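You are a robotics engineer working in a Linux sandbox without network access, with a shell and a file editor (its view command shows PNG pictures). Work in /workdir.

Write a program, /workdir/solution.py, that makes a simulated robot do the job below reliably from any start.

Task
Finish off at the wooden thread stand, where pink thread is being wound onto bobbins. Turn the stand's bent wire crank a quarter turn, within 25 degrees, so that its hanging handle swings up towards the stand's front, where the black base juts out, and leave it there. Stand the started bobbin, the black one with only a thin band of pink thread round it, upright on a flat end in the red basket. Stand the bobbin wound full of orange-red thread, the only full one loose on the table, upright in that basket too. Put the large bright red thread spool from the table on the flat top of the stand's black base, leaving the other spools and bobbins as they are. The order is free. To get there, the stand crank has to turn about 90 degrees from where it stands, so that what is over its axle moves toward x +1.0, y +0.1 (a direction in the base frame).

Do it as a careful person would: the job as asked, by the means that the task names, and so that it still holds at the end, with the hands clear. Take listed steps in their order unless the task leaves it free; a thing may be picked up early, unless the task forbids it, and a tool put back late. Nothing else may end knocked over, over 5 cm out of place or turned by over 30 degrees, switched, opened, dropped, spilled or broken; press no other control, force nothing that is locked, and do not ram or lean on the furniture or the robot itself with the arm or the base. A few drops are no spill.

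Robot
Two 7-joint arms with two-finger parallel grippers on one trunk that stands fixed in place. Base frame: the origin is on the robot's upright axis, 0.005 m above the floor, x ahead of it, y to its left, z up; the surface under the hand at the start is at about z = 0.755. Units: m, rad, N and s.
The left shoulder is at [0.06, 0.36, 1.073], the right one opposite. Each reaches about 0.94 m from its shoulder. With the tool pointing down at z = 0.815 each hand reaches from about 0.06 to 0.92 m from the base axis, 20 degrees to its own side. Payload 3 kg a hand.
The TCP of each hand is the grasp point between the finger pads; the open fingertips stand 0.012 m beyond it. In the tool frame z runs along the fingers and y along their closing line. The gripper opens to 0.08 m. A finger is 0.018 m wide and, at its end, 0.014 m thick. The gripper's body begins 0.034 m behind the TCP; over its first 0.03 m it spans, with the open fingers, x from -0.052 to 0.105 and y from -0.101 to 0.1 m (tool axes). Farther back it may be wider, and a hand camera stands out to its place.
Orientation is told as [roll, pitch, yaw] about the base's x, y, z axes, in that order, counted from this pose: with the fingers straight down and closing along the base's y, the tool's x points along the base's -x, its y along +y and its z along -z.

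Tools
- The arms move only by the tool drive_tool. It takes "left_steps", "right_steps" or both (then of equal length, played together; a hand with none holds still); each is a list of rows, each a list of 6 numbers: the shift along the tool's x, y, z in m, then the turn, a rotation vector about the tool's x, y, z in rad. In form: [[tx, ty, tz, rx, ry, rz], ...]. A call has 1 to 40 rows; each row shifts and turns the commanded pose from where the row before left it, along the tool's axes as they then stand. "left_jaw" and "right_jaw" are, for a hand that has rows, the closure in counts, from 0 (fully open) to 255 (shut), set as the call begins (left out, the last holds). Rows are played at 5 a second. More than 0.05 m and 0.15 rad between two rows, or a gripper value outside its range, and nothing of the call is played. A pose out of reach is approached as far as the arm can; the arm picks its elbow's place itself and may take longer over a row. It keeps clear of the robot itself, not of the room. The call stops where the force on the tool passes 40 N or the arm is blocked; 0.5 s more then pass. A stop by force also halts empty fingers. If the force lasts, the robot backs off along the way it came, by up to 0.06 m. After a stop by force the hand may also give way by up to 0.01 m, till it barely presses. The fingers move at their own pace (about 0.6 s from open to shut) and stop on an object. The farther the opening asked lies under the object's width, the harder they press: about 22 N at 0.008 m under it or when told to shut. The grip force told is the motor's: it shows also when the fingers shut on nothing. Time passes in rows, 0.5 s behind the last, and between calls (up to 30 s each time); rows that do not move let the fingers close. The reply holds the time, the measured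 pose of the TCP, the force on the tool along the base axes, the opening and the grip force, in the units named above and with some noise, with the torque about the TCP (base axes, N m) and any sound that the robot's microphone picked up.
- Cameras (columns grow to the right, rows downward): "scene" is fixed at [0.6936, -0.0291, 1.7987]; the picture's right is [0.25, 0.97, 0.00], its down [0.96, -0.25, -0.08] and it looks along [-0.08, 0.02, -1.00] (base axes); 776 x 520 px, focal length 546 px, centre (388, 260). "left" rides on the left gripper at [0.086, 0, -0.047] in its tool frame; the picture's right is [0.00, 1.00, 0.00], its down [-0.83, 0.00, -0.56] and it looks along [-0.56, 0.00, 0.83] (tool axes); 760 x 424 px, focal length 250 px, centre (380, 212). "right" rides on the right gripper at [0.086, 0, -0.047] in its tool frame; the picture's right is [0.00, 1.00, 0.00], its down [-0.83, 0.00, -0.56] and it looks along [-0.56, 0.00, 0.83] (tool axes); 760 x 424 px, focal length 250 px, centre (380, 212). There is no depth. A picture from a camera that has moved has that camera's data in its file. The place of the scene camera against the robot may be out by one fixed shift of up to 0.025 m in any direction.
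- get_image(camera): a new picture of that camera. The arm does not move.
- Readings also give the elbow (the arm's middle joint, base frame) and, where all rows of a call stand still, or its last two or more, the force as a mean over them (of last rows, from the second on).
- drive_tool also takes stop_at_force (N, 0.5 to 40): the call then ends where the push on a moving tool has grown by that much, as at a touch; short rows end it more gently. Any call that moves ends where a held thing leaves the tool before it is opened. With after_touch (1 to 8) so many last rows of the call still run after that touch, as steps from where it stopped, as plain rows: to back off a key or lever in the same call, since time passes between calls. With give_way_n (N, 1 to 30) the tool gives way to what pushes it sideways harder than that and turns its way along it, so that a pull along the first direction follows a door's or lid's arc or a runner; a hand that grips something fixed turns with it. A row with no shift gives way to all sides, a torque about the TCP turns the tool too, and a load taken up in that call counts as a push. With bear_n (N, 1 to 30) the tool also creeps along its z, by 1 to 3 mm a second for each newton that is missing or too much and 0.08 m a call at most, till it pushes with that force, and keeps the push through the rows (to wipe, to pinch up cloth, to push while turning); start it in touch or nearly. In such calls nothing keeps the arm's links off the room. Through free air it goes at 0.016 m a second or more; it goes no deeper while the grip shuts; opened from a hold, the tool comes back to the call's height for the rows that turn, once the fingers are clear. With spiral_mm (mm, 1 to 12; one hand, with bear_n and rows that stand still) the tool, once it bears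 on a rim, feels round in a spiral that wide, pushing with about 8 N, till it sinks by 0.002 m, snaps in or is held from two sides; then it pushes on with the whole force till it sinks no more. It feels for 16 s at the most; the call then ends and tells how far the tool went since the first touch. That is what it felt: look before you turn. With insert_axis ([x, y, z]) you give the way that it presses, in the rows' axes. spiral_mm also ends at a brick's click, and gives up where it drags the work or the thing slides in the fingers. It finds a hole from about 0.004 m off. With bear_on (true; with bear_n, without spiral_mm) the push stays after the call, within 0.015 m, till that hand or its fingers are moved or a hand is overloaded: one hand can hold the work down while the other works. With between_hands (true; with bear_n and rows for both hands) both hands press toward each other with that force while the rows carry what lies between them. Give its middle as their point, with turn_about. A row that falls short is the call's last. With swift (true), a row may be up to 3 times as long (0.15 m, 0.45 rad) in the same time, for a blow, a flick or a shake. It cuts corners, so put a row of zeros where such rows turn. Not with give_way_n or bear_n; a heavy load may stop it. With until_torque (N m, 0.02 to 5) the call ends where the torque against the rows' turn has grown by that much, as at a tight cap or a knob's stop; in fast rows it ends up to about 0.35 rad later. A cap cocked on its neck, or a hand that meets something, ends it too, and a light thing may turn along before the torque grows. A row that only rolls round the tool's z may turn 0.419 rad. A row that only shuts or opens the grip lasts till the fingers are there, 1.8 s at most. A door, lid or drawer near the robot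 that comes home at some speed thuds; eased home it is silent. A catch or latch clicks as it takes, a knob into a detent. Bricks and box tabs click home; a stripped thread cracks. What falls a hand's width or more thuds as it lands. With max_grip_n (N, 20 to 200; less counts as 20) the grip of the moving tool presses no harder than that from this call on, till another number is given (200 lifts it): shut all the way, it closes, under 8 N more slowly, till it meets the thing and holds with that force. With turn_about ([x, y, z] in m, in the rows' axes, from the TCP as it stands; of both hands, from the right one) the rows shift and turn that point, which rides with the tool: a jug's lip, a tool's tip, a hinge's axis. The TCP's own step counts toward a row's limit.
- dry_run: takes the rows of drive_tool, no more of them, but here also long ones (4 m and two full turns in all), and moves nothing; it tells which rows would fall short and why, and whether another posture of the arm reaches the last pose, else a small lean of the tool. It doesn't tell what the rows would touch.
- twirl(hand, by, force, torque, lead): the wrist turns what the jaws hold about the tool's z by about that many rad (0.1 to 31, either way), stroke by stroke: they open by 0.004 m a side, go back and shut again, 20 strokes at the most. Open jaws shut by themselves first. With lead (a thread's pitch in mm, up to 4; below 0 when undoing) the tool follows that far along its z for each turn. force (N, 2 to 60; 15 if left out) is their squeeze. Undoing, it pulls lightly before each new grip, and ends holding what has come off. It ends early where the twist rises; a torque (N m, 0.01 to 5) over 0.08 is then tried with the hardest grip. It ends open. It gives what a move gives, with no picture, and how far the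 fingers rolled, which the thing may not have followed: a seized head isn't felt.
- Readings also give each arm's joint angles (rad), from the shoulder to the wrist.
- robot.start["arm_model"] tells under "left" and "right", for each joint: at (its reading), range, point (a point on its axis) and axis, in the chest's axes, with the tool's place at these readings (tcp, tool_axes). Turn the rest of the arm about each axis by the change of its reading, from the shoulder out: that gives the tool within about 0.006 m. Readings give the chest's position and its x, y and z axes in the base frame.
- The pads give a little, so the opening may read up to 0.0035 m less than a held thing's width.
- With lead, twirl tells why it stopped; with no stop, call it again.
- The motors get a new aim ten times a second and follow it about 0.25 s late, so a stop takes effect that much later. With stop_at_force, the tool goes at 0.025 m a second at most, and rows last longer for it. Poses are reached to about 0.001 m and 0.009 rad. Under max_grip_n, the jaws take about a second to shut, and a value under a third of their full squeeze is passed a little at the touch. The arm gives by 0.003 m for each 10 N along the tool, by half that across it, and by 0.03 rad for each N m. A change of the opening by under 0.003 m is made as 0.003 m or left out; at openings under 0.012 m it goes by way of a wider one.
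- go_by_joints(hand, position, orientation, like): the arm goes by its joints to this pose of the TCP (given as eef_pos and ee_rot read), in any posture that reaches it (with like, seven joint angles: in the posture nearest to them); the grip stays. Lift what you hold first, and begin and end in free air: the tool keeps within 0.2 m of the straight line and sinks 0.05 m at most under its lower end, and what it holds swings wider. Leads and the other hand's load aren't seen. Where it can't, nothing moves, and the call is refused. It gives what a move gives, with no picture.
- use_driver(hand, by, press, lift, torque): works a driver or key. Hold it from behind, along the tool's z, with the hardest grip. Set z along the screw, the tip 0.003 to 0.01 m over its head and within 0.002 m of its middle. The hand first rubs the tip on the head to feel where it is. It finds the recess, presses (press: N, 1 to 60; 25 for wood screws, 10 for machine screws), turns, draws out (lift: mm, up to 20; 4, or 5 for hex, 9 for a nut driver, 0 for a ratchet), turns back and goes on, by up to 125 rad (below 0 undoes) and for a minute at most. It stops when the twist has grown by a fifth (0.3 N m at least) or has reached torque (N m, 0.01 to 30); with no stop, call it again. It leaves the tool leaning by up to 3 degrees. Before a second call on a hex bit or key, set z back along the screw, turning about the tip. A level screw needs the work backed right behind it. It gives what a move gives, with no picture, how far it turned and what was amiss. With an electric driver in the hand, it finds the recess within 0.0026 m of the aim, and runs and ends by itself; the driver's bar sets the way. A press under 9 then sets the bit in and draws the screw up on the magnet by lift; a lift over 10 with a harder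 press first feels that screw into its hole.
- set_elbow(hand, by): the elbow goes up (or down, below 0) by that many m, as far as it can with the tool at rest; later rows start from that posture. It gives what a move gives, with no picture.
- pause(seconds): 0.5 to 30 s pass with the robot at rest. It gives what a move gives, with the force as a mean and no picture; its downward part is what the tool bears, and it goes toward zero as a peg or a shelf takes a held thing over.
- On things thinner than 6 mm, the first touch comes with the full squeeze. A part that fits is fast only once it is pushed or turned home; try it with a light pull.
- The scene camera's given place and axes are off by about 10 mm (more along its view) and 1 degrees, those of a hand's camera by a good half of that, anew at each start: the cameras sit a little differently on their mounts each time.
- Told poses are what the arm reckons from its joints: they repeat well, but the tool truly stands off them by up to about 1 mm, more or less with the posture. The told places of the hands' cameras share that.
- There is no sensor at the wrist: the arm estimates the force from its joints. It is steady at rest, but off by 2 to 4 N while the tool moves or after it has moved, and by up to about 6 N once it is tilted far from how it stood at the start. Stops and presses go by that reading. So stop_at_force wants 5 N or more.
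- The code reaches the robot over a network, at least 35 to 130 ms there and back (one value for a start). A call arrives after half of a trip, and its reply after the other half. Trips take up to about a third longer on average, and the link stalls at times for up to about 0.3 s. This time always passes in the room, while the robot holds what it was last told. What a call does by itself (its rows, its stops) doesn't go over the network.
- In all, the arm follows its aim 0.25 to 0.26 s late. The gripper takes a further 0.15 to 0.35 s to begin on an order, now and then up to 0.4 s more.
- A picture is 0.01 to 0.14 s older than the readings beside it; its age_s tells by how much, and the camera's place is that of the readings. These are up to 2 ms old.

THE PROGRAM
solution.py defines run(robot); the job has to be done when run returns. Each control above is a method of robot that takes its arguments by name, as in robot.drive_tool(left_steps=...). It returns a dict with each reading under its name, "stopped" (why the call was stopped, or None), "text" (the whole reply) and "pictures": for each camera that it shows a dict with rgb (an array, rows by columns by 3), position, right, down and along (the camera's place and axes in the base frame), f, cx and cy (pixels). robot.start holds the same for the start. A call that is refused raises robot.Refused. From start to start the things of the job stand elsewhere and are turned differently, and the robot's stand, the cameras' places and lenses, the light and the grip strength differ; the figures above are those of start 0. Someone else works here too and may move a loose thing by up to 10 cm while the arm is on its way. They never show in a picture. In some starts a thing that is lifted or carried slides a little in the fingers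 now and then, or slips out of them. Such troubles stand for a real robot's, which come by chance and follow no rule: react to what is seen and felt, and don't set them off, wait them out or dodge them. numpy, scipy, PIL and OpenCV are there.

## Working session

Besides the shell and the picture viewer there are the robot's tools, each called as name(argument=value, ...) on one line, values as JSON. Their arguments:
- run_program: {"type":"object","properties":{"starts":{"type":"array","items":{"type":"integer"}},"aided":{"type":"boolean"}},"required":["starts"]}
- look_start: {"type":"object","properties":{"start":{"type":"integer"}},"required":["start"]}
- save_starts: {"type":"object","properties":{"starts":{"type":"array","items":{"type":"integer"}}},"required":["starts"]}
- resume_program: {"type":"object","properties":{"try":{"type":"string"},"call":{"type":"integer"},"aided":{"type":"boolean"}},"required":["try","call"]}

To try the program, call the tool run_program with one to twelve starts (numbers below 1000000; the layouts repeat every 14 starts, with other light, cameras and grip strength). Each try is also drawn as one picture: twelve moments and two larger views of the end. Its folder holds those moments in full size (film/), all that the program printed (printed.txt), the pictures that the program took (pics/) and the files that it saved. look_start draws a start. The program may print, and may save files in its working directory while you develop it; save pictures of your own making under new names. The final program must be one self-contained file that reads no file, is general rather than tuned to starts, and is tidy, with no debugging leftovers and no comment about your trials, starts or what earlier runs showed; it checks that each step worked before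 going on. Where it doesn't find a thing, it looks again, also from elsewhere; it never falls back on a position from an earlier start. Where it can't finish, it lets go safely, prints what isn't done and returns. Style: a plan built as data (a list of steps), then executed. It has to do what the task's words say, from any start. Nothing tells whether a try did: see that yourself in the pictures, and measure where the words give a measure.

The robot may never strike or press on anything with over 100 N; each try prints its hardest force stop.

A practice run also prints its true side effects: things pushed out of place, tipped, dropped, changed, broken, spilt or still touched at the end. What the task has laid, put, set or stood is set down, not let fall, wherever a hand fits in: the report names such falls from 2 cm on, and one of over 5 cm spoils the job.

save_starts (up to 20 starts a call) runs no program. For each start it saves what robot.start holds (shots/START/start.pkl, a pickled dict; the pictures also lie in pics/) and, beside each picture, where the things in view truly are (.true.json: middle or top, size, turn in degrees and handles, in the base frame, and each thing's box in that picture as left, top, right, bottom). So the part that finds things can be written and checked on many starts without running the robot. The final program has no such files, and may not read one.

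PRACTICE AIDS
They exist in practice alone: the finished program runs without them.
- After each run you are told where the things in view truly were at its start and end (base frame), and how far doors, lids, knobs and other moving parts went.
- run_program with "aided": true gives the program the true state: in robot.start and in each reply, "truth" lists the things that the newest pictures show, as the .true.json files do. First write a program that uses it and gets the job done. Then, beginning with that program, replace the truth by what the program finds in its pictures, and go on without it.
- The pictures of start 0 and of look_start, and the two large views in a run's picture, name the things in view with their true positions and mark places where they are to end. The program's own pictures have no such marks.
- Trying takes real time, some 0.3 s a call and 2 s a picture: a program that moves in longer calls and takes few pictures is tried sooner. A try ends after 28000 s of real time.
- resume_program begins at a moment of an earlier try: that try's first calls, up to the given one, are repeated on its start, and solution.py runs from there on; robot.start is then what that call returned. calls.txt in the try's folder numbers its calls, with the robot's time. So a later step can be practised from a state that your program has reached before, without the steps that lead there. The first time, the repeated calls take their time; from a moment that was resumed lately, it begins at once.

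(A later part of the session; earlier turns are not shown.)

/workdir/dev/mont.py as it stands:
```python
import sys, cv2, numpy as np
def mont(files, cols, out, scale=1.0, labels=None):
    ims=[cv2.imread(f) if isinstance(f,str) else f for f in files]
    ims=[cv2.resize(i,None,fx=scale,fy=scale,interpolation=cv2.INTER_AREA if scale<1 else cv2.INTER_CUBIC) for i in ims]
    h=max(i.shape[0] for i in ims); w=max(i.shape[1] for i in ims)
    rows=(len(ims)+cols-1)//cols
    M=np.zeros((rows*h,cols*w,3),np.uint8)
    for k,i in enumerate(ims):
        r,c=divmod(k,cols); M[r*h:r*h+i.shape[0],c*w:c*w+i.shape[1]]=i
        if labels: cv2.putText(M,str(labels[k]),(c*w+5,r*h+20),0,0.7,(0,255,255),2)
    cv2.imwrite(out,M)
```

run_program(starts=[0], aided=true)

```text
start 0: the program ran to its end; ended at 29 s after 30 calls; force stops 0; side effects: none; picture: runs/003_start0/film.png
truly, at the start (base frame, m): stand crank middle [0.925, 0.047, 0.955], turned to 0.0 degrees (shut 0.0, open 360.0); started bobbin middle [0.658, 0.054, 0.77], turned -121.0 degrees; red basket top [0.806, -0.138, 0.758], turned -88.0 degrees; wound bobbin middle [0.53, -0.102, 0.77], turned 166.0 degrees; large thread spool middle [0.498, 0.171, 0.774], turned -84.0 degrees; thread stand base top [0.842, 0.111, 0.833], turned -84.0 degrees; empty bobbin middle [0.702, 0.252, 0.77], turned -23.0 degrees; empty bobbin middle [0.657, 0.29, 0.77], turned -45.0 degrees; right lid clip middle [0.621, 0.428, 0.849], turned to 0.0 degrees (shut 0.0, open 95.0); empty bobbin middle [0.691, 0.285, 0.77], turned -45.0 degrees; empty bobbin middle [0.676, 0.319, 0.77], turned -70.0 degrees; supply spool middle [0.921, 0.115, 0.969], turned to 0.0 degrees (shut 0.0, open 360.0);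 empty bobbin middle [0.734, 0.282, 0.77], turned -79.0 degrees; empty bobbin middle [0.713, 0.317, 0.77], turned -24.0 degrees; empty bobbin middle [0.664, 0.352, 0.77], turned -33.0 degrees; small thread spool middle [0.861, 0.119, 0.842], turned -107.0 degrees
truly, at the end (base frame, m): stand crank middle [0.925, 0.047, 0.955], turned to 0.0 degrees (shut 0.0, open 360.0); started bobbin middle [0.658, 0.054, 0.77], turned -121.0 degrees; red basket top [0.806, -0.138, 0.758], turned -88.0 degrees; wound bobbin middle [0.53, -0.102, 0.77], turned 166.0 degrees; large thread spool middle [0.498, 0.171, 0.774], turned -84.0 degrees; thread stand base top [0.842, 0.111, 0.833], turned -84.0 degrees; empty bobbin middle [0.657, 0.29, 0.77], turned -45.0 degrees; empty bobbin middle [0.702, 0.252, 0.77], turned -23.0 degrees; empty bobbin middle [0.691, 0.285, 0.77], turned -45.0 degrees; empty bobbin middle [0.676, 0.319, 0.77], turned -70.0 degrees; right lid clip middle [0.621, 0.428, 0.849], turned to 0.0 degrees (shut 0.0, open 95.0); wound bobbin middle [0.782, -0.055, 0.774], turned -44.0 degrees; red basket middle [0.806, -0.138, 0.799], turned -88.0 degrees; rod offcut middle [0.756, -0.016, 0.76], turned -99.0 degrees; empty bobbin middle [0.664, 0.352, 0.77], turned -33.0 degrees; wound bobbin middle [0.803, -0.124, 0.774], turned -36.0 degrees
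truly, parts that move: stand crank turns from 0 (shut) to 360 (open) degrees: 0 at the start, 0 to 0 on the way, 0 at the end; right lid clip turns from 0 (shut) to 95 (open) degrees: 0 at the start, 0 to 0 on the way, 0 at the end; supply spool turns from 0 (shut) to 360 (open) degrees: 0 at the start, 0 to 0 on the way, 0 at the end; front lid clip turns from 0 (shut) to 95 (open) degrees: 0 at the start, 0 to 0 on the way, 0 at the end; left lid clip turns from 0 (shut) to 95 (open) degrees: 0 at the start, 0 to 0 on the way, 0 at the end; back lid clip turns from 0 (shut) to 95 (open) degrees: 0 at the start, 0 to 0 on the way, 0 at the end
.0799 None []
time: 1.6
left_eef_pos: [0.4996, 0.3496, 1.0998]
left_ee_rot: [-0.002, -0.004, 0.002]
left_force: [1.4, -0.1, -1.3]
left_torque: [-0.01, -0.06, 0.0]
left_width: 0.0799
left_grip_force: 0.1
left_joint angles: [0.07, -0.351, -0.044, 2.368, -0.014, 1.121, 0.037]
left_elbow: [0.029, 0.3659, 1.3977]
right_eef_pos: [0.4791, -0.235, 1.0657]
right_ee_rot: [0.0, 0.0, 0.0]
right_force: [-0.7, -0.1, -1.3]
right_torque: [0.02, -0.01, -0.03]
right_width: 0.0799
right_grip_force: 0.0
right_joint angles: [0.138, -0.33, 0.145, 2.435, 0.054, 1.033, 0.246]
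right_elbow: [0.0341, -0.352, 1.398]
left joints allow a turn about the tool's z of: [4.538, -2.094]
chest position: [0.0003, -0.0001, 1.0729]
chest axes: [[1.0, 0.0001, -0.0002], [-0.0001, 1.0, 0.0002], [0.0002, -0.0002, 1.0]]
taken dict_keys(['stopped', 'text', 'taken', 'truth', 'pictures'])
right t 3.7 at [ 0.5991 -0.1511  1.0515] err [-0.9 -1.1  1.5] [ 0.   -0.11  0.  ] F [-1.5, 0.9, -0.2] w 0.0799 None []
right t 5.1 at [ 0.68   -0.1492  0.9994] err [ 0.   0.8 -0.6] [0.   0.11 0.  ] F [-0.7, 0.2, -0.3] w 0.0799 None []
right t 6.5 at [ 0.7191 -0.0496  1.05  ] err [-0.9  0.4  0. ] [ 0.    0.   -0.23] F [0.0, 0.9, 1.5] w 0.0799 None []
right t 8.4 at [ 0.7808 -0.0602  0.9794] err [ 0.8 -0.2 -0.6] [ 0.1  -0.02  0.17] F [0.6, 1.8, 0.9] w 0.0799 None []
right t 9.6 at [ 0.7798 -0.1595  0.9808] err [-0.2  0.5  0.8] [ 0.15 -0.08  0.32] F [0.5, 3.2, 0.4] w 0.0799 None []
right t 11.1 at [ 0.8005 -0.161   0.9791] err [ 0.5 -1.  -0.9] [-0.2   0.35  0.14] F [-0.5, -0.4, -0.9] w 0.0799 None []
right t 13.5 at [0.752  0.0496 0.9994] err [ 2.  -0.4 -0.6] [-0.16 -0.4  -0.4 ] F [0.4, 0.9, 0.0] w 0.0799 None []
right t 15.5 at [0.7496 0.1217 1.0007] err [-0.4  1.7  0.7] [ 0.15  0.06 -0.12] F [0.4, 1.3, 0.6] w 0.0799 None []
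right t 17.3 at [ 6.001e-01 -8.000e-04  9.007e-01] err [ 0.1 -0.8  0.7] [-0.16 -0.11  0.17] F [-0.7, -0.3, -0.4] w 0.0799 None []
right t 18.6 at [ 0.5993 -0.1002  0.8991] err [-0.7 -0.2 -0.9] [ 0.   -0.11  0.11] F [-0.6, 0.7, 0.4] w 0.0799 None []
right t 20.6 at [ 0.501  -0.1489  0.9503] err [1.  1.1 0.3] [0.17 0.4  0.11] F [0.1, 0.2, -0.6] w 0.0799 None []
left t 24.0 at [0.4991 0.1498 1.    ] err [-0.9 -0.2  0. ] [-0.02  0.18 -0.  ] F [3.2, -1.2, -0.2] w 0.0799 None []
right t 27.7 at [ 0.4996 -0.1506  0.95  ] err [-0.4 -0.6  0. ] [-0.23  0.12 -0.28] F [0.6, 1.0, -0.7] w 0.0799 None []
right t 29.1 at [ 0.5001 -0.1496  0.9503] err [0.1 0.4 0.3] [ 0.12 -0.46  0.13] F [0.1, 0.0, 1.3] w 0.0 None []
```

```bash
cd /workdir; ls runs/003_start0 runs/003_start0/pics; head -5 runs/003_start0/calls.txt | cut -c1-300; python3 - <<'E'
import sys,glob; sys.path.insert(0,'dev')
from mont import mont
f=sorted(glob.glob('runs/003_start0/pics/*_right.png'))
print(f)
mont(f[1:9],2,'dev/m1.png',1.0,list(range(1,9)))
E
```

```text
runs/003_start0:
calls.txt
film
film.png
log.pkl
pics
printed.txt
solution.py

runs/003_start0/pics:
000_left.json
000_left.png
000_right.json
000_right.png
000_scene.json
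000_scene.png
002_scene.json
002_scene.png
004_right.json
004_right.png
006_right.json
006_right.png
008_right.json
008_right.png
011_right.json
011_right.png
013_right.json
013_right.png
015_right.json
015_right.png
018_right.json
018_right.png
020_right.json
020_right.png
022_right.json
022_right.png
025_right.json
025_right.png
029_left.json
029_left.png
031_left.json
031_left.png
034_left.json
034_left.png
035_right.json
035_right.png
1 1.6 s drive_tool
2 1.6 s get_image
3 3.7 s drive_tool
4 3.8 s get_image
5 5.1 s drive_tool
['runs/003_start0/pics/000_right.png', 'runs/003_start0/pics/004_right.png', 'runs/003_start0/pics/006_right.png', 'runs/003_start0/pics/008_right.png', 'runs/003_start0/pics/011_right.png', 'runs/003_start0/pics/013_right.png', 'runs/003_start0/pics/015_right.png', 'runs/003_start0/pics/018_right.png', 'runs/003_start0/pics/020_right.png', 'runs/003_start0/pics/022_right.png', 'runs/003_start0/pics/025_right.png', 'runs/003_start0/pics/035_right.png']
```

View /workdir/dev/m1.png

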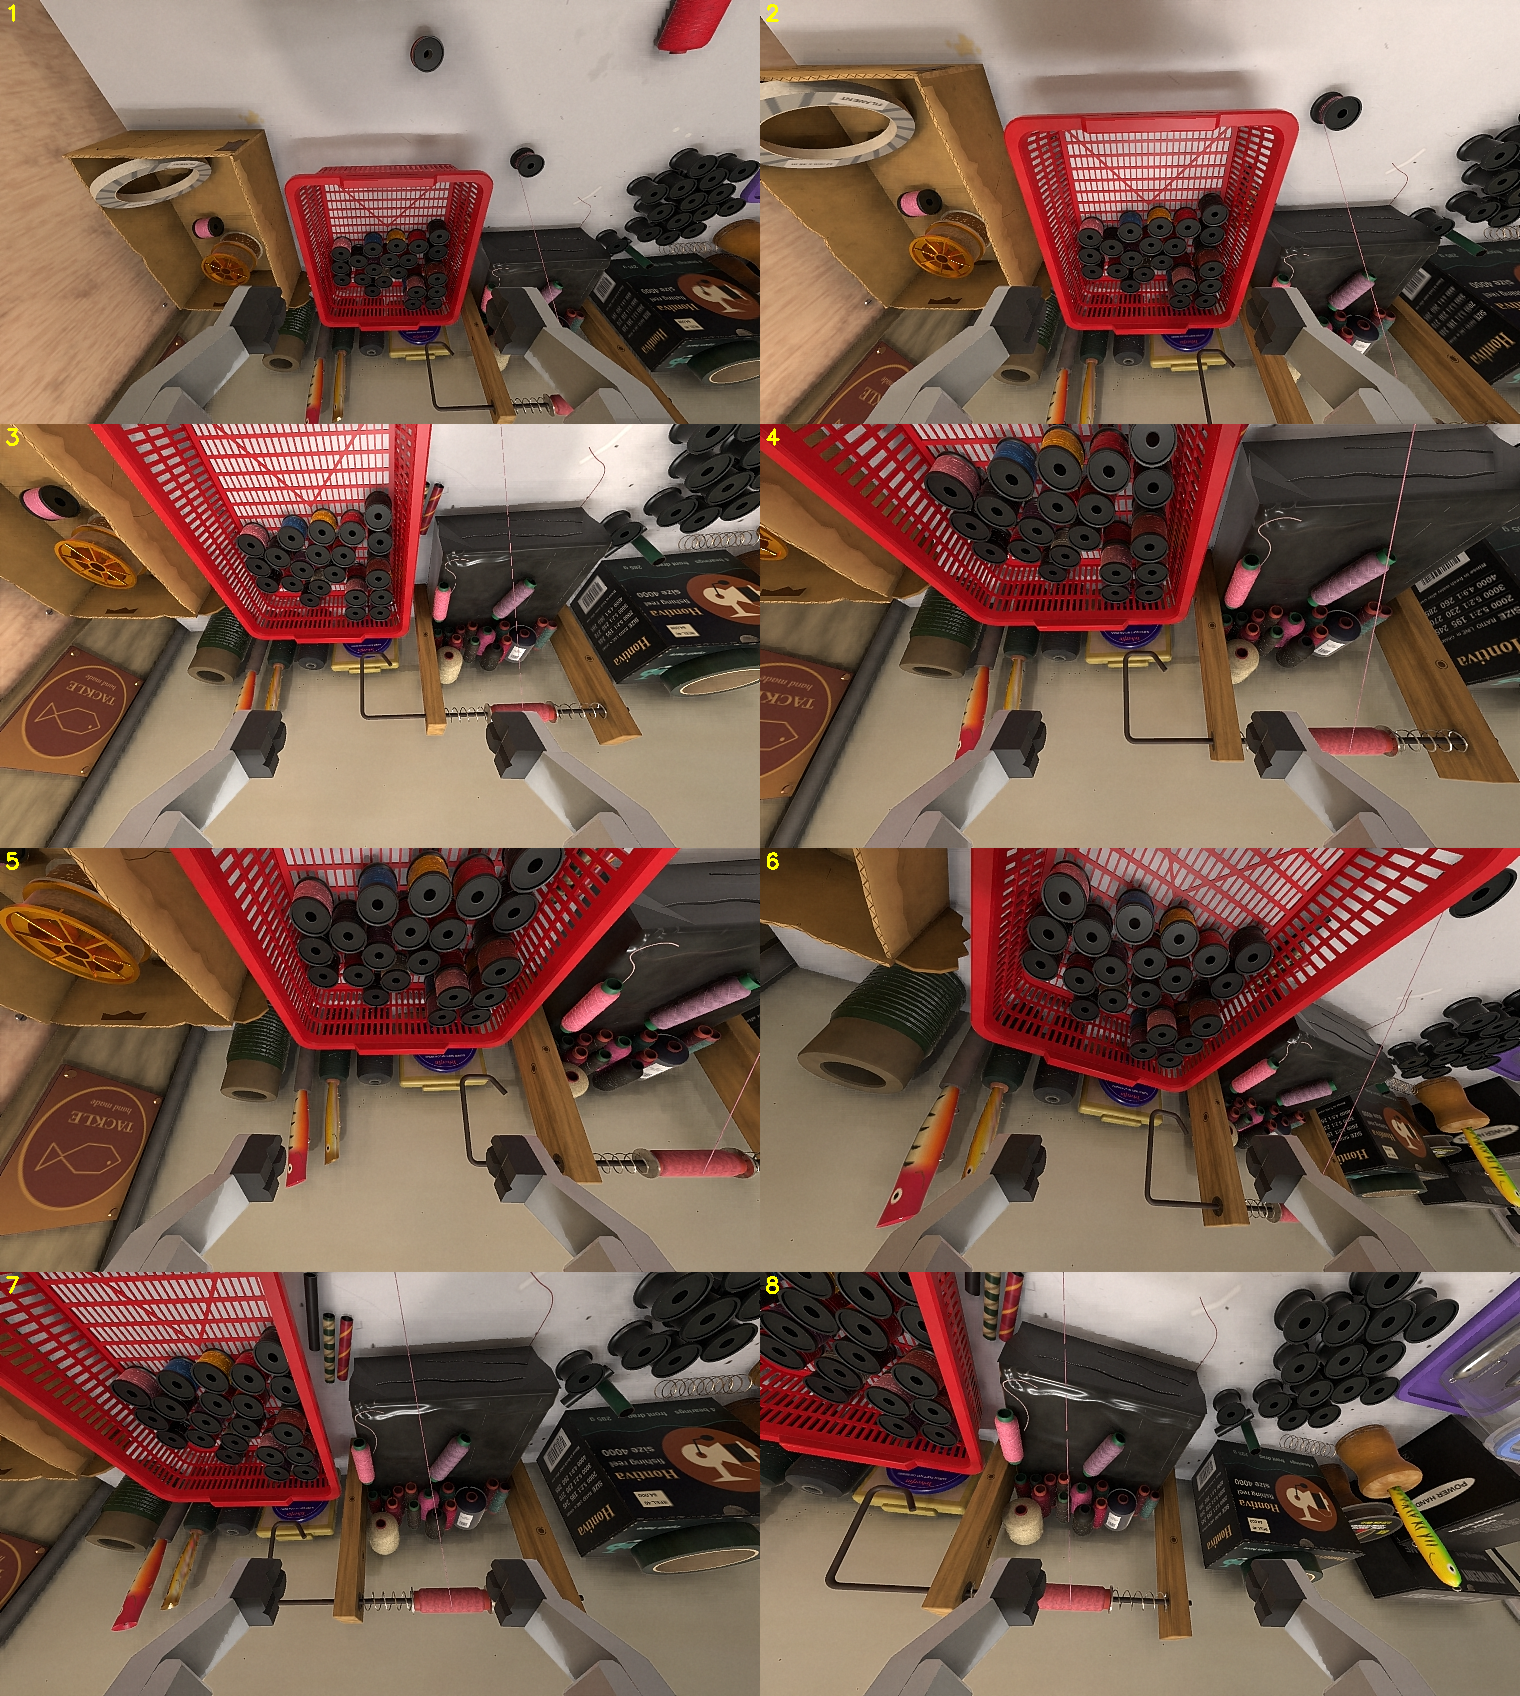

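```bash
cd /workdir; python3 - <<'E'
import sys,glob; sys.path.insert(0,'dev')
from mont import mont
d='runs/003_start0/pics/'
mont([d+x+'.png' for x in ['022_right','025_right','029_left','031_left','034_left','035_right']],2,'dev/m1.png',1.0,list(range(1,9)))
E
```

```text
(no output)
```

View /workdir/dev/m1.png

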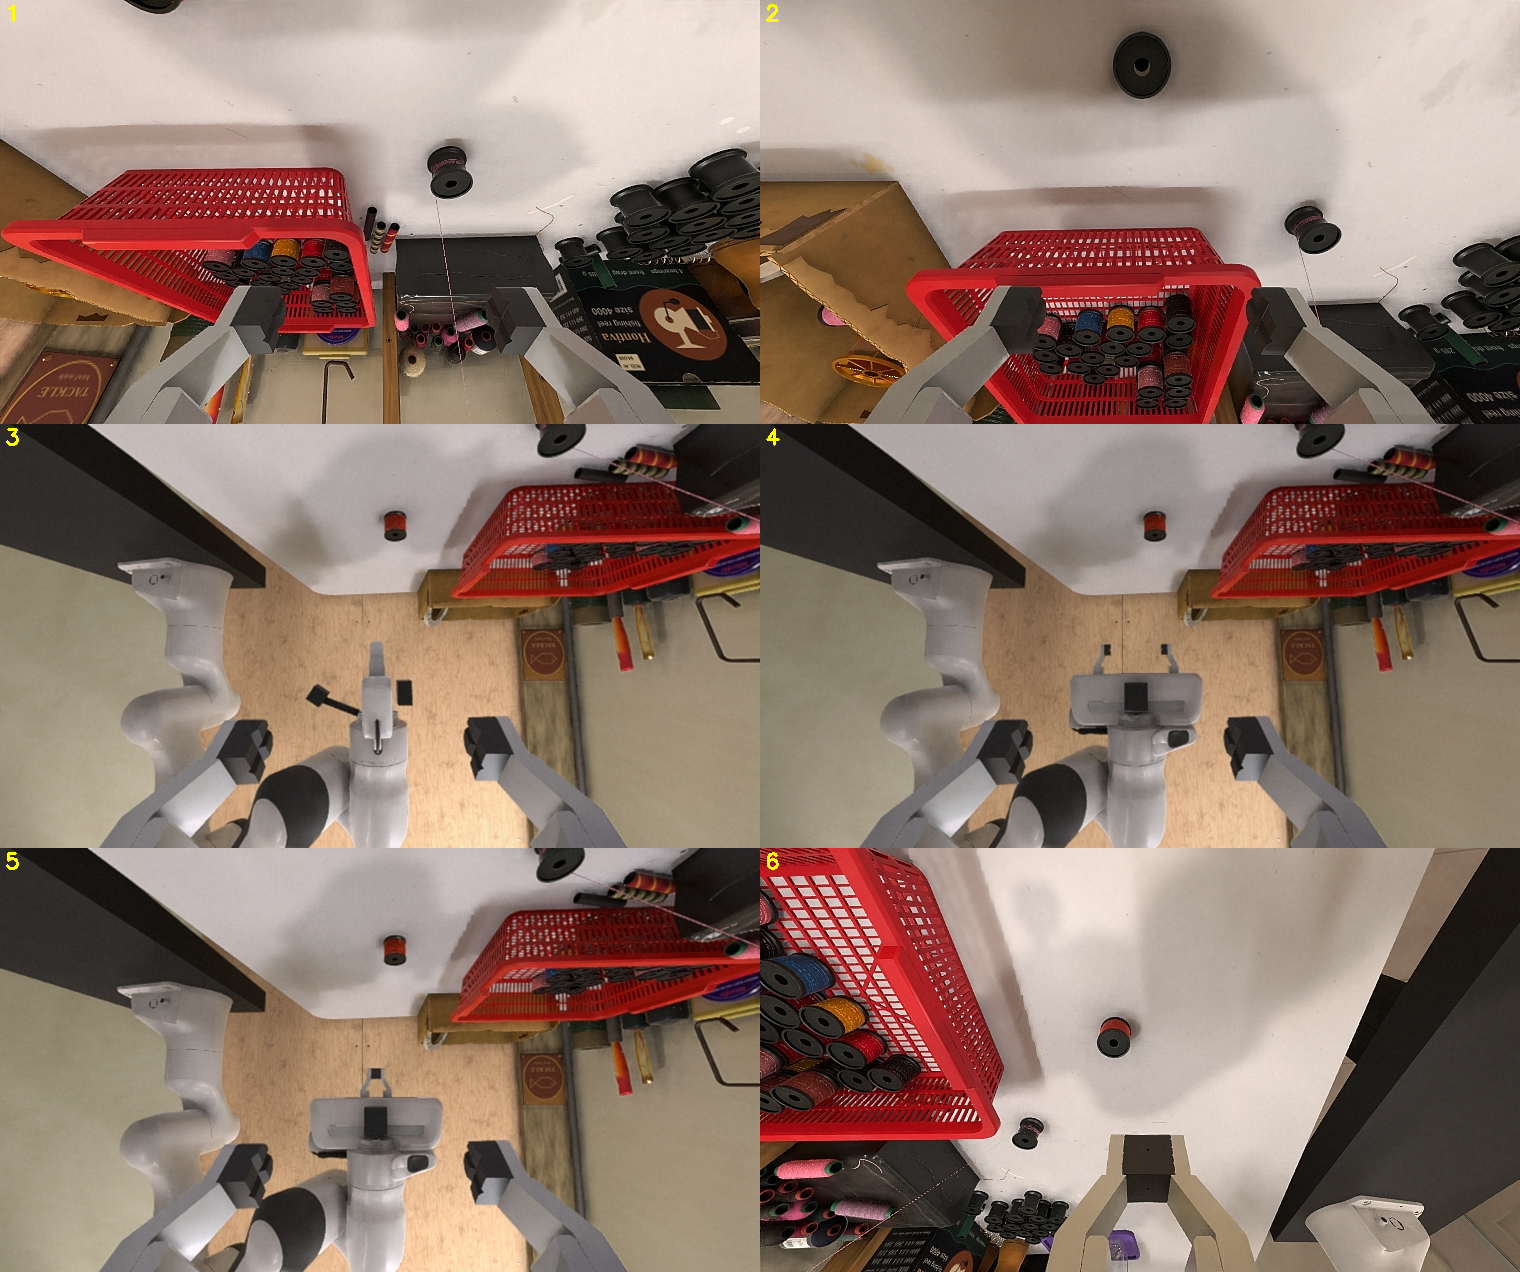

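View /workdir/runs/003_start0/film.png

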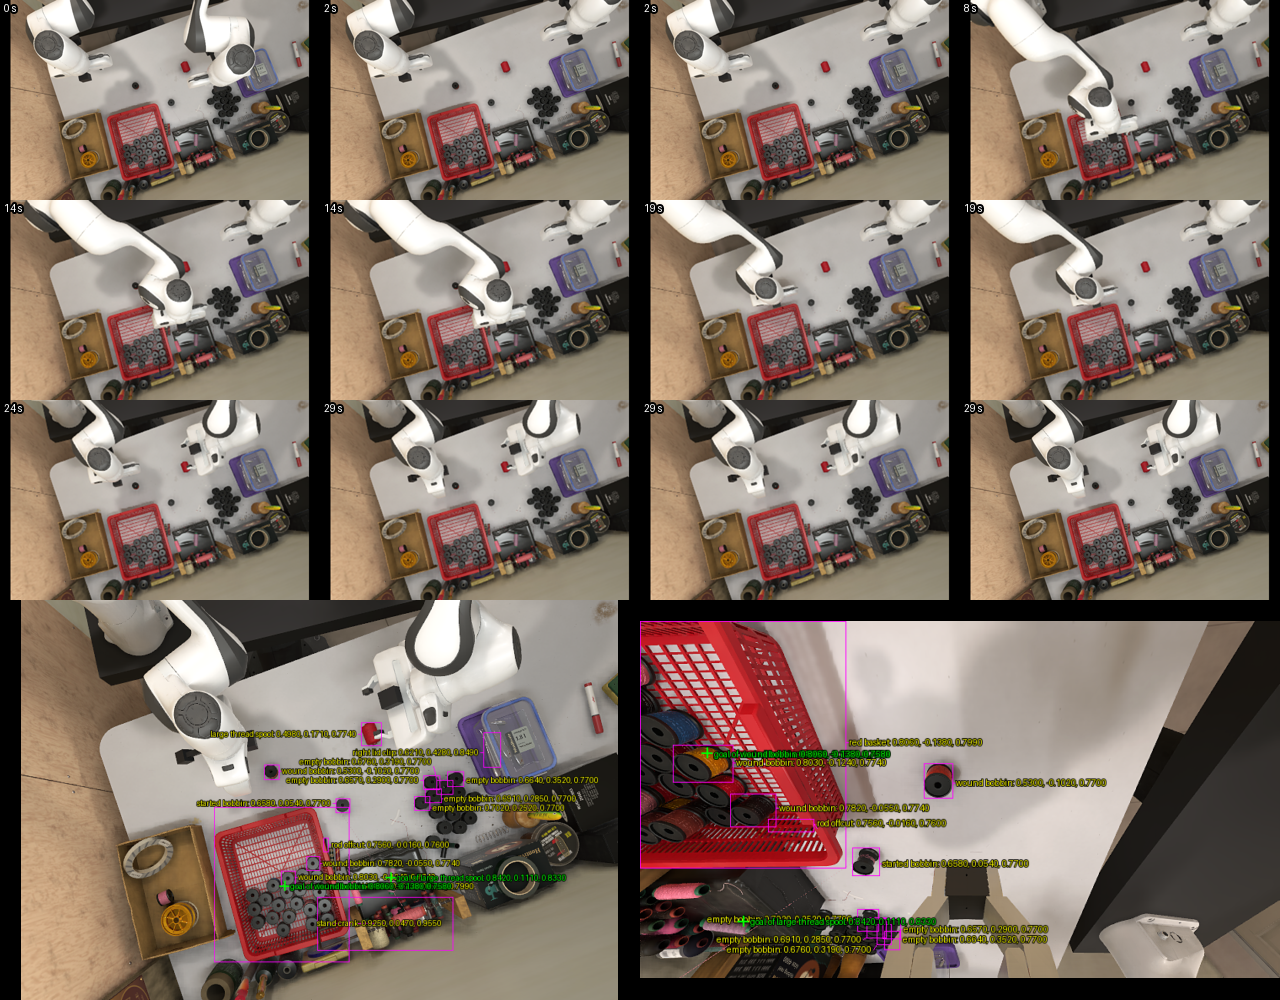

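```bash
cd /workdir; python3 - <<'E'
import pickle
L=pickle.load(open('runs/003_start0/log.pkl','rb'))
seen=set()
for tag,cam,r in L:
    for t in r['truth']:
        k=(t['name'],tuple(t.get('centre') or t.get('top')))
        if k in seen: continue
        seen.add(k)
        if t['name'] in('empty bobbin',) : continue
        print({a:b for a,b in t.items() if a not in('box','shut_open','moves')})
print(L[3][2]['pictures']['right'].keys())
E
python3 - <<'E'
import cv2
d='/workdir/runs/003_start0/pics/'
a=cv2.imread(d+'029_left.png')[190:380,290:440]
b=cv2.imread(d+'031_left.png')[190:380,290:460]
import sys; sys.path.insert(0,'/workdir/dev')
from mont import mont
mont([a,b],2,'/workdir/dev/m1.png',4)
E
```

```text
{'name': 'stand crank', 'centre': [0.925, 0.047, 0.955], 'handles': [[0.921, -0.061, 0.888]], 'axis': [0.11, -0.99, 0.0], 'pivot': [0.92, 0.118, 0.969], 'now': 0.0}
{'name': 'started bobbin', 'centre': [0.658, 0.054, 0.77], 'size': [0.034, 0.034, 0.03], 'yaw': -121.0, 'tilt': 0, 'foot_top_z': [0.755, 0.785]}
{'name': 'red basket', 'top': [0.806, -0.138, 0.758], 'size': [0.2, 0.26], 'yaw': -88.0}
{'name': 'wound bobbin', 'centre': [0.53, -0.102, 0.77], 'size': [0.034, 0.034, 0.03], 'yaw': 166.0, 'tilt': 0, 'foot_top_z': [0.755, 0.785]}
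{'name': 'large thread spool', 'centre': [0.498, 0.171, 0.774], 'size': [0.04, 0.039, 0.058], 'yaw': -84.0, 'tilt': 90, 'foot_top_z': [0.755, 0.793]}
{'name': 'thread stand base', 'top': [0.842, 0.111, 0.833], 'size': [0.16, 0.084], 'yaw': -84.0}
{'name': 'right lid clip', 'centre': [0.621, 0.428, 0.849], 'handles': [[0.621, 0.428, 0.84]], 'axis': [-0.99, -0.11, 0.0], 'pivot': [0.621, 0.428, 0.859], 'now': 0.0}
{'name': 'supply spool', 'centre': [0.921, 0.115, 0.969], 'axis': [0.11, -0.99, 0.0], 'pivot': [0.921, 0.115, 0.969], 'now': 0.0}
{'name': 'small thread spool', 'centre': [0.861, 0.119, 0.842], 'size': [0.02, 0.019, 0.067], 'yaw': -107.0, 'tilt': 90, 'foot_top_z': [0.833, 0.852]}
{'name': 'front lid clip', 'centre': [0.519, 0.483, 0.849], 'handles': [[0.518, 0.483, 0.84]], 'axis': [-0.11, 0.99, 0.0], 'pivot': [0.518, 0.483, 0.859], 'now': 0.0}
{'name': 'clip lid', 'centre': [0.613, 0.494, 0.858], 'size': [0.128, 0.186, 0.01], 'yaw': -84.0, 'tilt': 0, 'foot_top_z': [0.853, 0.863]}
{'name': 'left lid clip', 'centre': [0.606, 0.56, 0.849], 'handles': [[0.606, 0.56, 0.84]], 'axis': [0.99, 0.11, 0.0], 'pivot': [0.606, 0.56, 0.859], 'now': 0.0}
{'name': 'treble hook', 'centre': [0.564, 0.451, 0.769], 'size': [0.017, 0.019, 0.028], 'yaw': -167.0, 'tilt': 89, 'foot_top_z': [0.761, 0.778]}
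{'name': 'clear box', 'centre': [0.613, 0.494, 0.807], 'size': [0.128, 0.186, 0.099], 'yaw': -84.0, 'tilt': 0, 'foot_top_z': [0.758, 0.857]}
{'name': 'treble hook', 'centre': [0.557, 0.468, 0.769], 'size': [0.017, 0.019, 0.028], 'yaw': -178.0, 'tilt': 89, 'foot_top_z': [0.761, 0.778]}
{'name': 'back lid clip', 'centre': [0.708, 0.505, 0.849], 'handles': [[0.708, 0.505, 0.84]], 'axis': [0.11, -0.99, 0.0], 'pivot': [0.708, 0.505, 0.859], 'now': 0.0}
{'name': 'short silver lure', 'centre': [0.548, 0.502, 0.767], 'size': [0.012, 0.017, 0.043], 'yaw': -4.0, 'tilt': 87, 'foot_top_z': [0.758, 0.775]}
{'name': 'red basket', 'centre': [0.806, -0.138, 0.799], 'size': [0.256, 0.316, 0.088], 'yaw': -88.0, 'tilt': 0, 'foot_top_z': [0.755, 0.843]}
{'name': 'wound bobbin', 'centre': [0.803, -0.124, 0.774], 'size': [0.034, 0.034, 0.03], 'yaw': -36.0, 'tilt': 0, 'foot_top_z': [0.759, 0.789]}
{'name': 'wound bobbin', 'centre': [0.782, -0.055, 0.774], 'size': [0.034, 0.034, 0.03], 'yaw': -44.0, 'tilt': 0, 'foot_top_z': [0.759, 0.789]}
{'name': 'wound bobbin', 'centre': [0.811, -0.164, 0.774], 'size': [0.034, 0.034, 0.03], 'yaw': -30.0, 'tilt': 0, 'foot_top_z': [0.759, 0.789]}
{'name': 'wound bobbin', 'centre': [0.804, -0.087, 0.774], 'size': [0.034, 0.034, 0.03], 'yaw': -47.0, 'tilt': 0, 'foot_top_z': [0.759, 0.789]}
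{'name': 'wound bobbin', 'centre': [0.835, -0.135, 0.774], 'size': [0.034, 0.034, 0.03], 'yaw': -9.0, 'tilt': 0, 'foot_top_z': [0.759, 0.789]}
{'name': 'wound bobbin', 'centre': [0.821, -0.219, 0.774], 'size': [0.034, 0.034, 0.03], 'yaw': -6.0, 'tilt': 0, 'foot_top_z': [0.759, 0.789]}
{'name': 'wound bobbin', 'centre': [0.85, -0.054, 0.804], 'size': [0.034, 0.034, 0.03], 'yaw': -55.0, 'tilt': 0, 'foot_top_z': [0.789, 0.819]}
{'name': 'wound bobbin', 'centre': [0.837, -0.101, 0.774], 'size': [0.034, 0.034, 0.03], 'yaw': -23.0, 'tilt': 0, 'foot_top_z': [0.759, 0.789]}
{'name': 'wound bobbin', 'centre': [0.839, -0.19, 0.774], 'size': [0.034, 0.034, 0.03], 'yaw': -26.0, 'tilt': 0, 'foot_top_z': [0.759, 0.789]}
{'name': 'short thread offcut', 'centre': [0.825, 0.037, 0.833], 'corners': [[0.861, 0.039, 0.833], [0.807, 0.05, 0.833], [0.808, 0.026, 0.833], [0.861, 0.039, 0.833]], 'top_z': 0.833}
{'name': 'small thread spool', 'centre': [0.868, 0.029, 0.842], 'size': [0.019, 0.018, 0.064], 'yaw': -84.0, 'tilt': 90, 'foot_top_z': [0.833, 0.851]}
{'name': 'wound bobbin', 'centre': [0.816, -0.052, 0.774], 'size': [0.034, 0.034, 0.03], 'yaw': -3.0, 'tilt': 0, 'foot_top_z': [0.759, 0.789]}
{'name': 'wound bobbin', 'centre': [0.884, -0.05, 0.804], 'size': [0.034, 0.034, 0.03], 'yaw': -52.0, 'tilt': 0, 'foot_top_z': [0.789, 0.819]}
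{'name': 'wound bobbin', 'centre': [0.885, -0.086, 0.804], 'size': [0.034, 0.034, 0.03], 'yaw': -3.0, 'tilt': 0, 'foot_top_z': [0.789, 0.819]}
{'name': 'wound bobbin', 'centre': [0.861, -0.162, 0.774], 'size': [0.034, 0.034, 0.03], 'yaw': -67.0, 'tilt': 0, 'foot_top_z': [0.759, 0.789]}
{'name': 'large thread spool', 'centre': [0.964, 0.051, 0.882], 'size': [0.041, 0.04, 0.062], 'yaw': -84.0, 'tilt': 90, 'foot_top_z': [0.861, 0.902]}
{'name': 'rod offcut', 'centre': [0.788, 0.01, 0.761], 'size': [0.012, 0.012, 0.06], 'yaw': -101.0, 'tilt': 90, 'foot_top_z': [0.755, 0.767]}
{'name': 'rod offcut', 'centre': [0.756, -0.016, 0.76], 'size': [0.011, 0.011, 0.06], 'yaw': -99.0, 'tilt': 90, 'foot_top_z': [0.755, 0.766]}
{'name': 'rod offcut', 'centre': [0.789, -0.006, 0.76], 'size': [0.011, 0.011, 0.066], 'yaw': -99.0, 'tilt': 90, 'foot_top_z': [0.755, 0.766]}
{'name': 'thread stand', 'centre': [0.885, 0.113, 0.877], 'size': [0.224, 0.193, 0.245], 'yaw': -84.0, 'tilt': 0, 'foot_top_z': [0.755, 1.0]}
{'name': 'medium thread spool', 'centre': [0.956, 0.119, 0.871], 'size': [0.026, 0.026, 0.062], 'yaw': -84.0, 'tilt': 90, 'foot_top_z': [0.858, 0.885]}
{'name': 'small thread spool', 'centre': [0.954, 0.137, 0.86], 'size': [0.017, 0.017, 0.062], 'yaw': -84.0, 'tilt': 90, 'foot_top_z': [0.851, 0.868]}
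{'name': 'small thread spool', 'centre': [0.942, 0.134, 0.842], 'size': [0.019, 0.019, 0.062], 'yaw': -84.0, 'tilt': 90, 'foot_top_z': [0.833, 0.851]}
{'name': 'large thread spool', 'centre': [0.95, 0.163, 0.852], 'size': [0.039, 0.038, 0.062], 'yaw': -84.0, 'tilt': 90, 'foot_top_z': [0.833, 0.871]}
{'name': 'medium thread spool', 'centre': [0.95, 0.111, 0.846], 'size': [0.027, 0.027, 0.062], 'yaw': -84.0, 'tilt': 90, 'foot_top_z': [0.833, 0.859]}
dict_keys(['position', 'right', 'down', 'along', 'f', 'cx', 'cy', 'age_s', 'rgb'])
```

View /workdir/dev/m1.png

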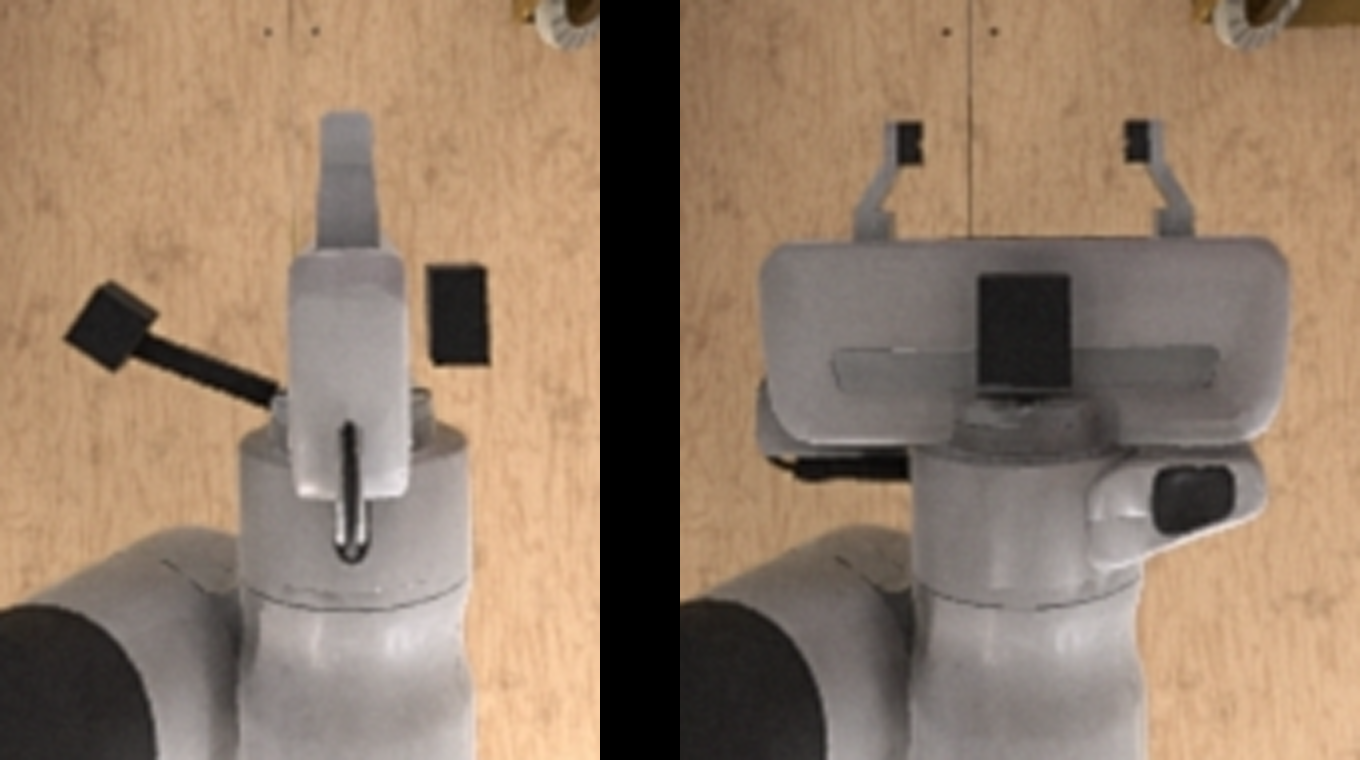

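```bash
cd /workdir; cat > dev/ba0.py <<'E'
import numpy as np, cv2, pickle, itertools, time
from scipy.optimize import least_squares
from scipy.spatial.transform import Rotation as Rot
class V:
    def __init__(s,p):
        s.rgb=p['rgb']; s.p0=np.array(p['position']); C=np.array([p['right'],p['down'],p['along']]).T
        u,_,vt=np.linalg.svd(C); s.C0=u@vt; s.f=p['f']; s.c=np.array([p['cx'],p['cy']]); s.set(np.zeros(6))
    def set(s,m): s.C=s.C0@Rot.from_rotvec(m[:3]).as_matrix(); s.p=s.p0+s.C0@m[3:6]
    def ray(s,uv):
        uv=np.atleast_2d(uv); d=np.c_[(uv+0.5-s.c)/s.f,np.ones(len(uv))]@s.C.T; return d/np.linalg.norm(d,axis=1)[:,None]
    def proj(s,X):
        q=(np.atleast_2d(X)-s.p)@s.C; return q[:,:2]/q[:,2:]*s.f+s.c-0.5
    def plane(s,uv,z):
        d=s.ray(uv); return s.p+d*((z-s.p[2])/d[:,2])[:,None]
def tri(vs,uvs):
    A=np.zeros((3,3));b=np.zeros(3)
    for v,uv in zip(vs,uvs):
        d=v.ray(np.array(uv,float))[0]; M=np.eye(3)-np.outer(d,d); A+=M;b+=M@v.p
    X=np.linalg.solve(A,b); return X,[np.round(v.proj(X)[0]-uv,1) for v,uv in zip(vs,uvs)]
def epi(a,b,ua,ub):
    da,db=a.ray(ua),b.ray(ub); t=b.p-a.p
    na=np.cross(t,da); nb=np.cross(t,db)
    return (na*db).sum(1)/np.sqrt((na**2).sum(1)+(nb**2).sum(1))*a.f
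def calib(vs,verbose=True):
    sift=cv2.SIFT_create(contrastThreshold=0.02); F=[]
    for v in vs:
        g=cv2.cvtColor(v.rgb,cv2.COLOR_RGB2GRAY); k,d=sift.detectAndCompute(g,None); F.append((np.array([x.pt for x in k]),d))
    P=[]
    for i,j in itertools.combinations(range(len(vs)),2):
        if np.linalg.norm(vs[i].p-vs[j].p)<0.03: continue
        m=[a for a,b in cv2.BFMatcher().knnMatch(F[i][1],F[j][1],k=2) if a.distance<0.7*b.distance]
        if not m: continue
        ua=F[i][0][[a.queryIdx for a in m]]; ub=F[j][0][[a.trainIdx for a in m]]
        ok=(np.abs(epi(vs[i],vs[j],ua,ub))<8)&(np.linalg.norm(ua-ub,axis=1)>3)
        if ok.sum()>5: P.append((i,j,ua[ok],ub[ok]))
    def res(m):
        for v in vs: v.set(m)
        return np.concatenate([epi(vs[i],vs[j],a,b) for i,j,a,b in P])
    m=np.zeros(6)
    for sc in (2,0.7,0.4):
        r=least_squares(res,m,loss='cauchy',f_scale=sc,x_scale=0.01); m=r.x
    e=res(m)
    if verbose: print('n',len(e),'med',np.median(abs(e)),'deg',np.degrees(m[:3]).round(2),'mm',(m[3:]*1000).round(1))
    return m,P
E
python3 - <<'E'
import sys; sys.path.insert(0,'/workdir/dev')
from ba0 import *
L=pickle.load(open('/workdir/runs/003_start0/log.pkl','rb'))
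vs=[V(r['pictures']['right']) for t,c,r in L if 'right' in r['pictures']]
t=time.time(); m,P=calib(vs); print(time.time()-t)
for i,j,a,b in P:
    e=epi(vs[i],vs[j],a,b); 
    if len(e)>60: print(i,j,len(e),np.median(e).round(2),np.median(abs(e)).round(2),end=' | ')
print()
calib(vs[:5]); calib(vs[4:9]); calib(vs[0:12:2]); calib(vs[1:12:2])
pickle.dump(m,open('/workdir/dev/m003.pkl','wb'))
E
```

```text
n 1617 med 0.24691055121981242 deg [-0.28  0.23 -0.39] mm [-3.4  1.6  0.7]
2.0706658363342285
0 1 97 -0.05 0.15 | 1 2 117 0.04 0.23 | 2 5 66 0.03 0.29 | 3 4 87 0.14 0.36 | 3 7 128 0.13 0.21 | 4 5 68 -0.12 0.24 | 7 8 91 -0.09 0.17 | 
n 508 med 0.2303616265199886 deg [-0.42  0.07 -0.56] mm [-79.2   0.6   0.1]
n 236 med 0.2888469261058701 deg [-0.11  0.22 -0.36] mm [-3.2  4.4  0.3]
n 100 med 0.20051580522380905 deg [-0.45  0.13 -0.48] mm [0.6 5.9 0.3]
n 294 med 0.17977177164268876 deg [-0.23  0.21 -0.47] mm [-1.4  0.4 -0.4]
```

```bash
cd /workdir; cat > dev/crop.py <<'E'
import cv2, numpy as np
def crop(im,x0,y0,x1,y1,k=4,grid=20,gain=1.0):
    if isinstance(im,str): im=cv2.imread(im)
    c=cv2.resize(im[y0:y1,x0:x1],None,fx=k,fy=k,interpolation=cv2.INTER_CUBIC)
    if gain!=1: c=(255*(c/255.)**(1/gain)).astype(np.uint8)
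    if grid:
        for x in range((x0+grid-1)//grid*grid,x1,grid):
            X=int((x-x0+0.5)*k); cv2.line(c,(X,0),(X,8),(0,255,255),1); cv2.putText(c,str(x),(X-12,20),0,0.4,(0,255,255),1)
            for y in range((y0+grid-1)//grid*grid,y1,grid): cv2.circle(c,(X,int((y-y0+0.5)*k)),1,(0,255,255),-1)
        for y in range((y0+grid-1)//grid*grid,y1,grid):
            Y=int((y-y0+0.5)*k); cv2.putText(c,str(y),(0,Y+4),0,0.4,(0,255,255),1)
    return c
E
python3 - <<'E'
import sys; sys.path.insert(0,'/workdir/dev')
from crop import crop
from mont import mont
d='/workdir/runs/003_start0/pics/'
mont([crop(d+'011_right.png',340,200,500,350),crop(d+'015_right.png',360,240,520,390),crop(d+'020_right.png',50,195,210,345)],3,'/workdir/dev/m1.png')
E
```

```text
(no output)
```

View /workdir/dev/m1.png

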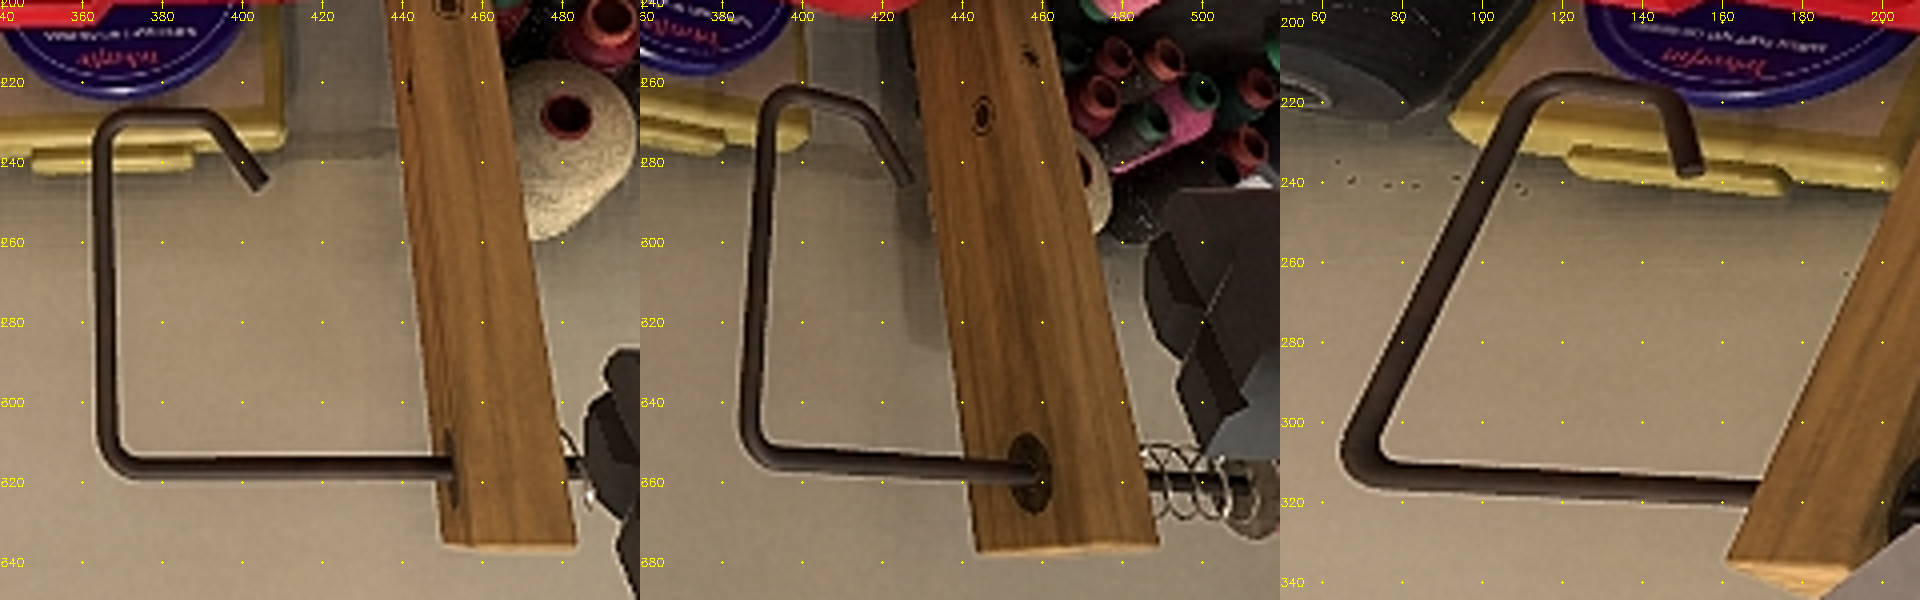

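```bash
cd /workdir; cat > dev/g003.py <<'E'
import sys; sys.path.insert(0,'/workdir/dev')
from ba0 import *
L=pickle.load(open('/workdir/runs/003_start0/log.pkl','rb'))
vs=[V(r['pictures']['right']) for t,c,r in L if 'right' in r['pictures']]
names=['000','004','006','008','011','013','015','018','020','022','025','035']
m=pickle.load(open('/workdir/dev/m003.pkl','rb'))
for v in vs: v.set(m)
W=dict(zip(names,vs))
a=np.radians(6.3); S=Rot.from_euler('z',a).as_matrix(); piv=np.array([0.920,0.118,0.969])
def T(name,**k):
    X,e=tri([W[n[1:]] for n in k],list(k.values())); print(name,X.round(4),'stand',((X-piv)@S*1000).round(1),[tuple(map(float,x)) for x in e]); return X
E
python3 - <<'E'
import sys; sys.path.insert(0,'/workdir/dev')
from g003 import *
T('elbow',v011=(366.3,316.3),v015=(386.5,353.8),v020=(66.3,312.5))
T('corner',v011=(364.7,228.7),v015=(391.8,262.3),v020=(113.8,214.5))
T('bend',v011=(392,228.7),v015=(415,266),v020=(147,217.5))
T('end',v011=(405.3,246.3),v015=(426.5,285.3),v020=(152.3,237))
T('hole',v011=(452.8,316.3),v015=(458.3,357.8))
T('post1',v011=(450.3,335.8),v015=(443.5,377.5),v020=(160.8,334.5))
T('post2',v011=(484,335.8),v015=(489.5,375.8),v020=(190.8,336))
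# plan views: orthographic rectification on planes
def ortho(v,z,x0,x1,y0,y1,res=0.0005,yaw=0,c=(0,0)):
    xs=np.arange(x1,x0,-res); ys=np.arange(y1,y0,-res)
    X,Y=np.meshgrid(xs,ys,indexing='ij'); P=np.c_[X.ravel(),Y.ravel(),np.zeros(X.size)]@Rot.from_euler('z',yaw,degrees=True).as_matrix().T+[c[0],c[1],z]
    uv=v.proj(P).reshape(*X.shape,2).astype(np.float32)
    im=cv2.remap(v.rgb[...,::-1],uv[...,0],uv[...,1],cv2.INTER_CUBIC).copy()
    for x in np.arange(-0.4,0.4,0.02):
        for y in np.arange(-0.4,0.4,0.02):
            cv2.circle(im,(int(round((y1-y)/res)),int(round((x1-x)/res))),1 if abs(x)>1e-6 and abs(y)>1e-6 else 2,(0,255,255),-1)
    return im
from mont import mont
mont([ortho(W['006'],0.843,-.17,.17,-.14,.14,yaw=2,c=(0.806,-0.138)),ortho(W['004'],0.843,-.17,.17,-.14,.14,yaw=2,c=(0.806,-0.138)),ortho(W['006'],0.759,-.17,.17,-.14,.14,yaw=2,c=(0.806,-0.138))],3,'/workdir/dev/m1.png')
mont([ortho(W[n],0.833,-.17,.08,-.14,.14,yaw=6.3,c=(0.920,0.118)) for n in ['018','020','008']],3,'/workdir/dev/m2.png')
E
```

```text
elbow [ 0.9418 -0.0735  0.9676] stand [   0.6 -192.7   -1.4] [(0.2, 0.4), (-0.1, -0.6), (-0.3, 0.1)]
corner [ 0.9235 -0.0767  0.8858] stand [ -17.8 -193.9  -83.2] [(-0.0, 0.5), (0.0, -0.4), (0.1, -0.1)]
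bend [ 0.919  -0.0496  0.8863] stand [ -19.4 -166.5  -82.7] [(-0.6, -0.6), (0.3, 0.3), (0.3, 0.5)]
end [ 0.9183 -0.037   0.9051] stand [ -18.7 -153.8  -63.9] [(-0.5, -0.4), (0.3, -0.0), (0.2, 0.5)]
hole [0.9315 0.0058 0.9677] stand [  -0.9 -112.8   -1.3] [(0.1, 0.3), (-0.1, -0.3)]
post1 [ 0.942  -0.002   0.9825] stand [   8.7 -121.7   13.5] [(-6.9, -1.3), (4.0, -2.3), (2.8, 4.3)]
post2 [0.9127 0.0241 0.9833] stand [-17.5 -92.6  14.3] [(-0.2, 0.3), (0.1, -0.2), (0.2, -0.1)]
```

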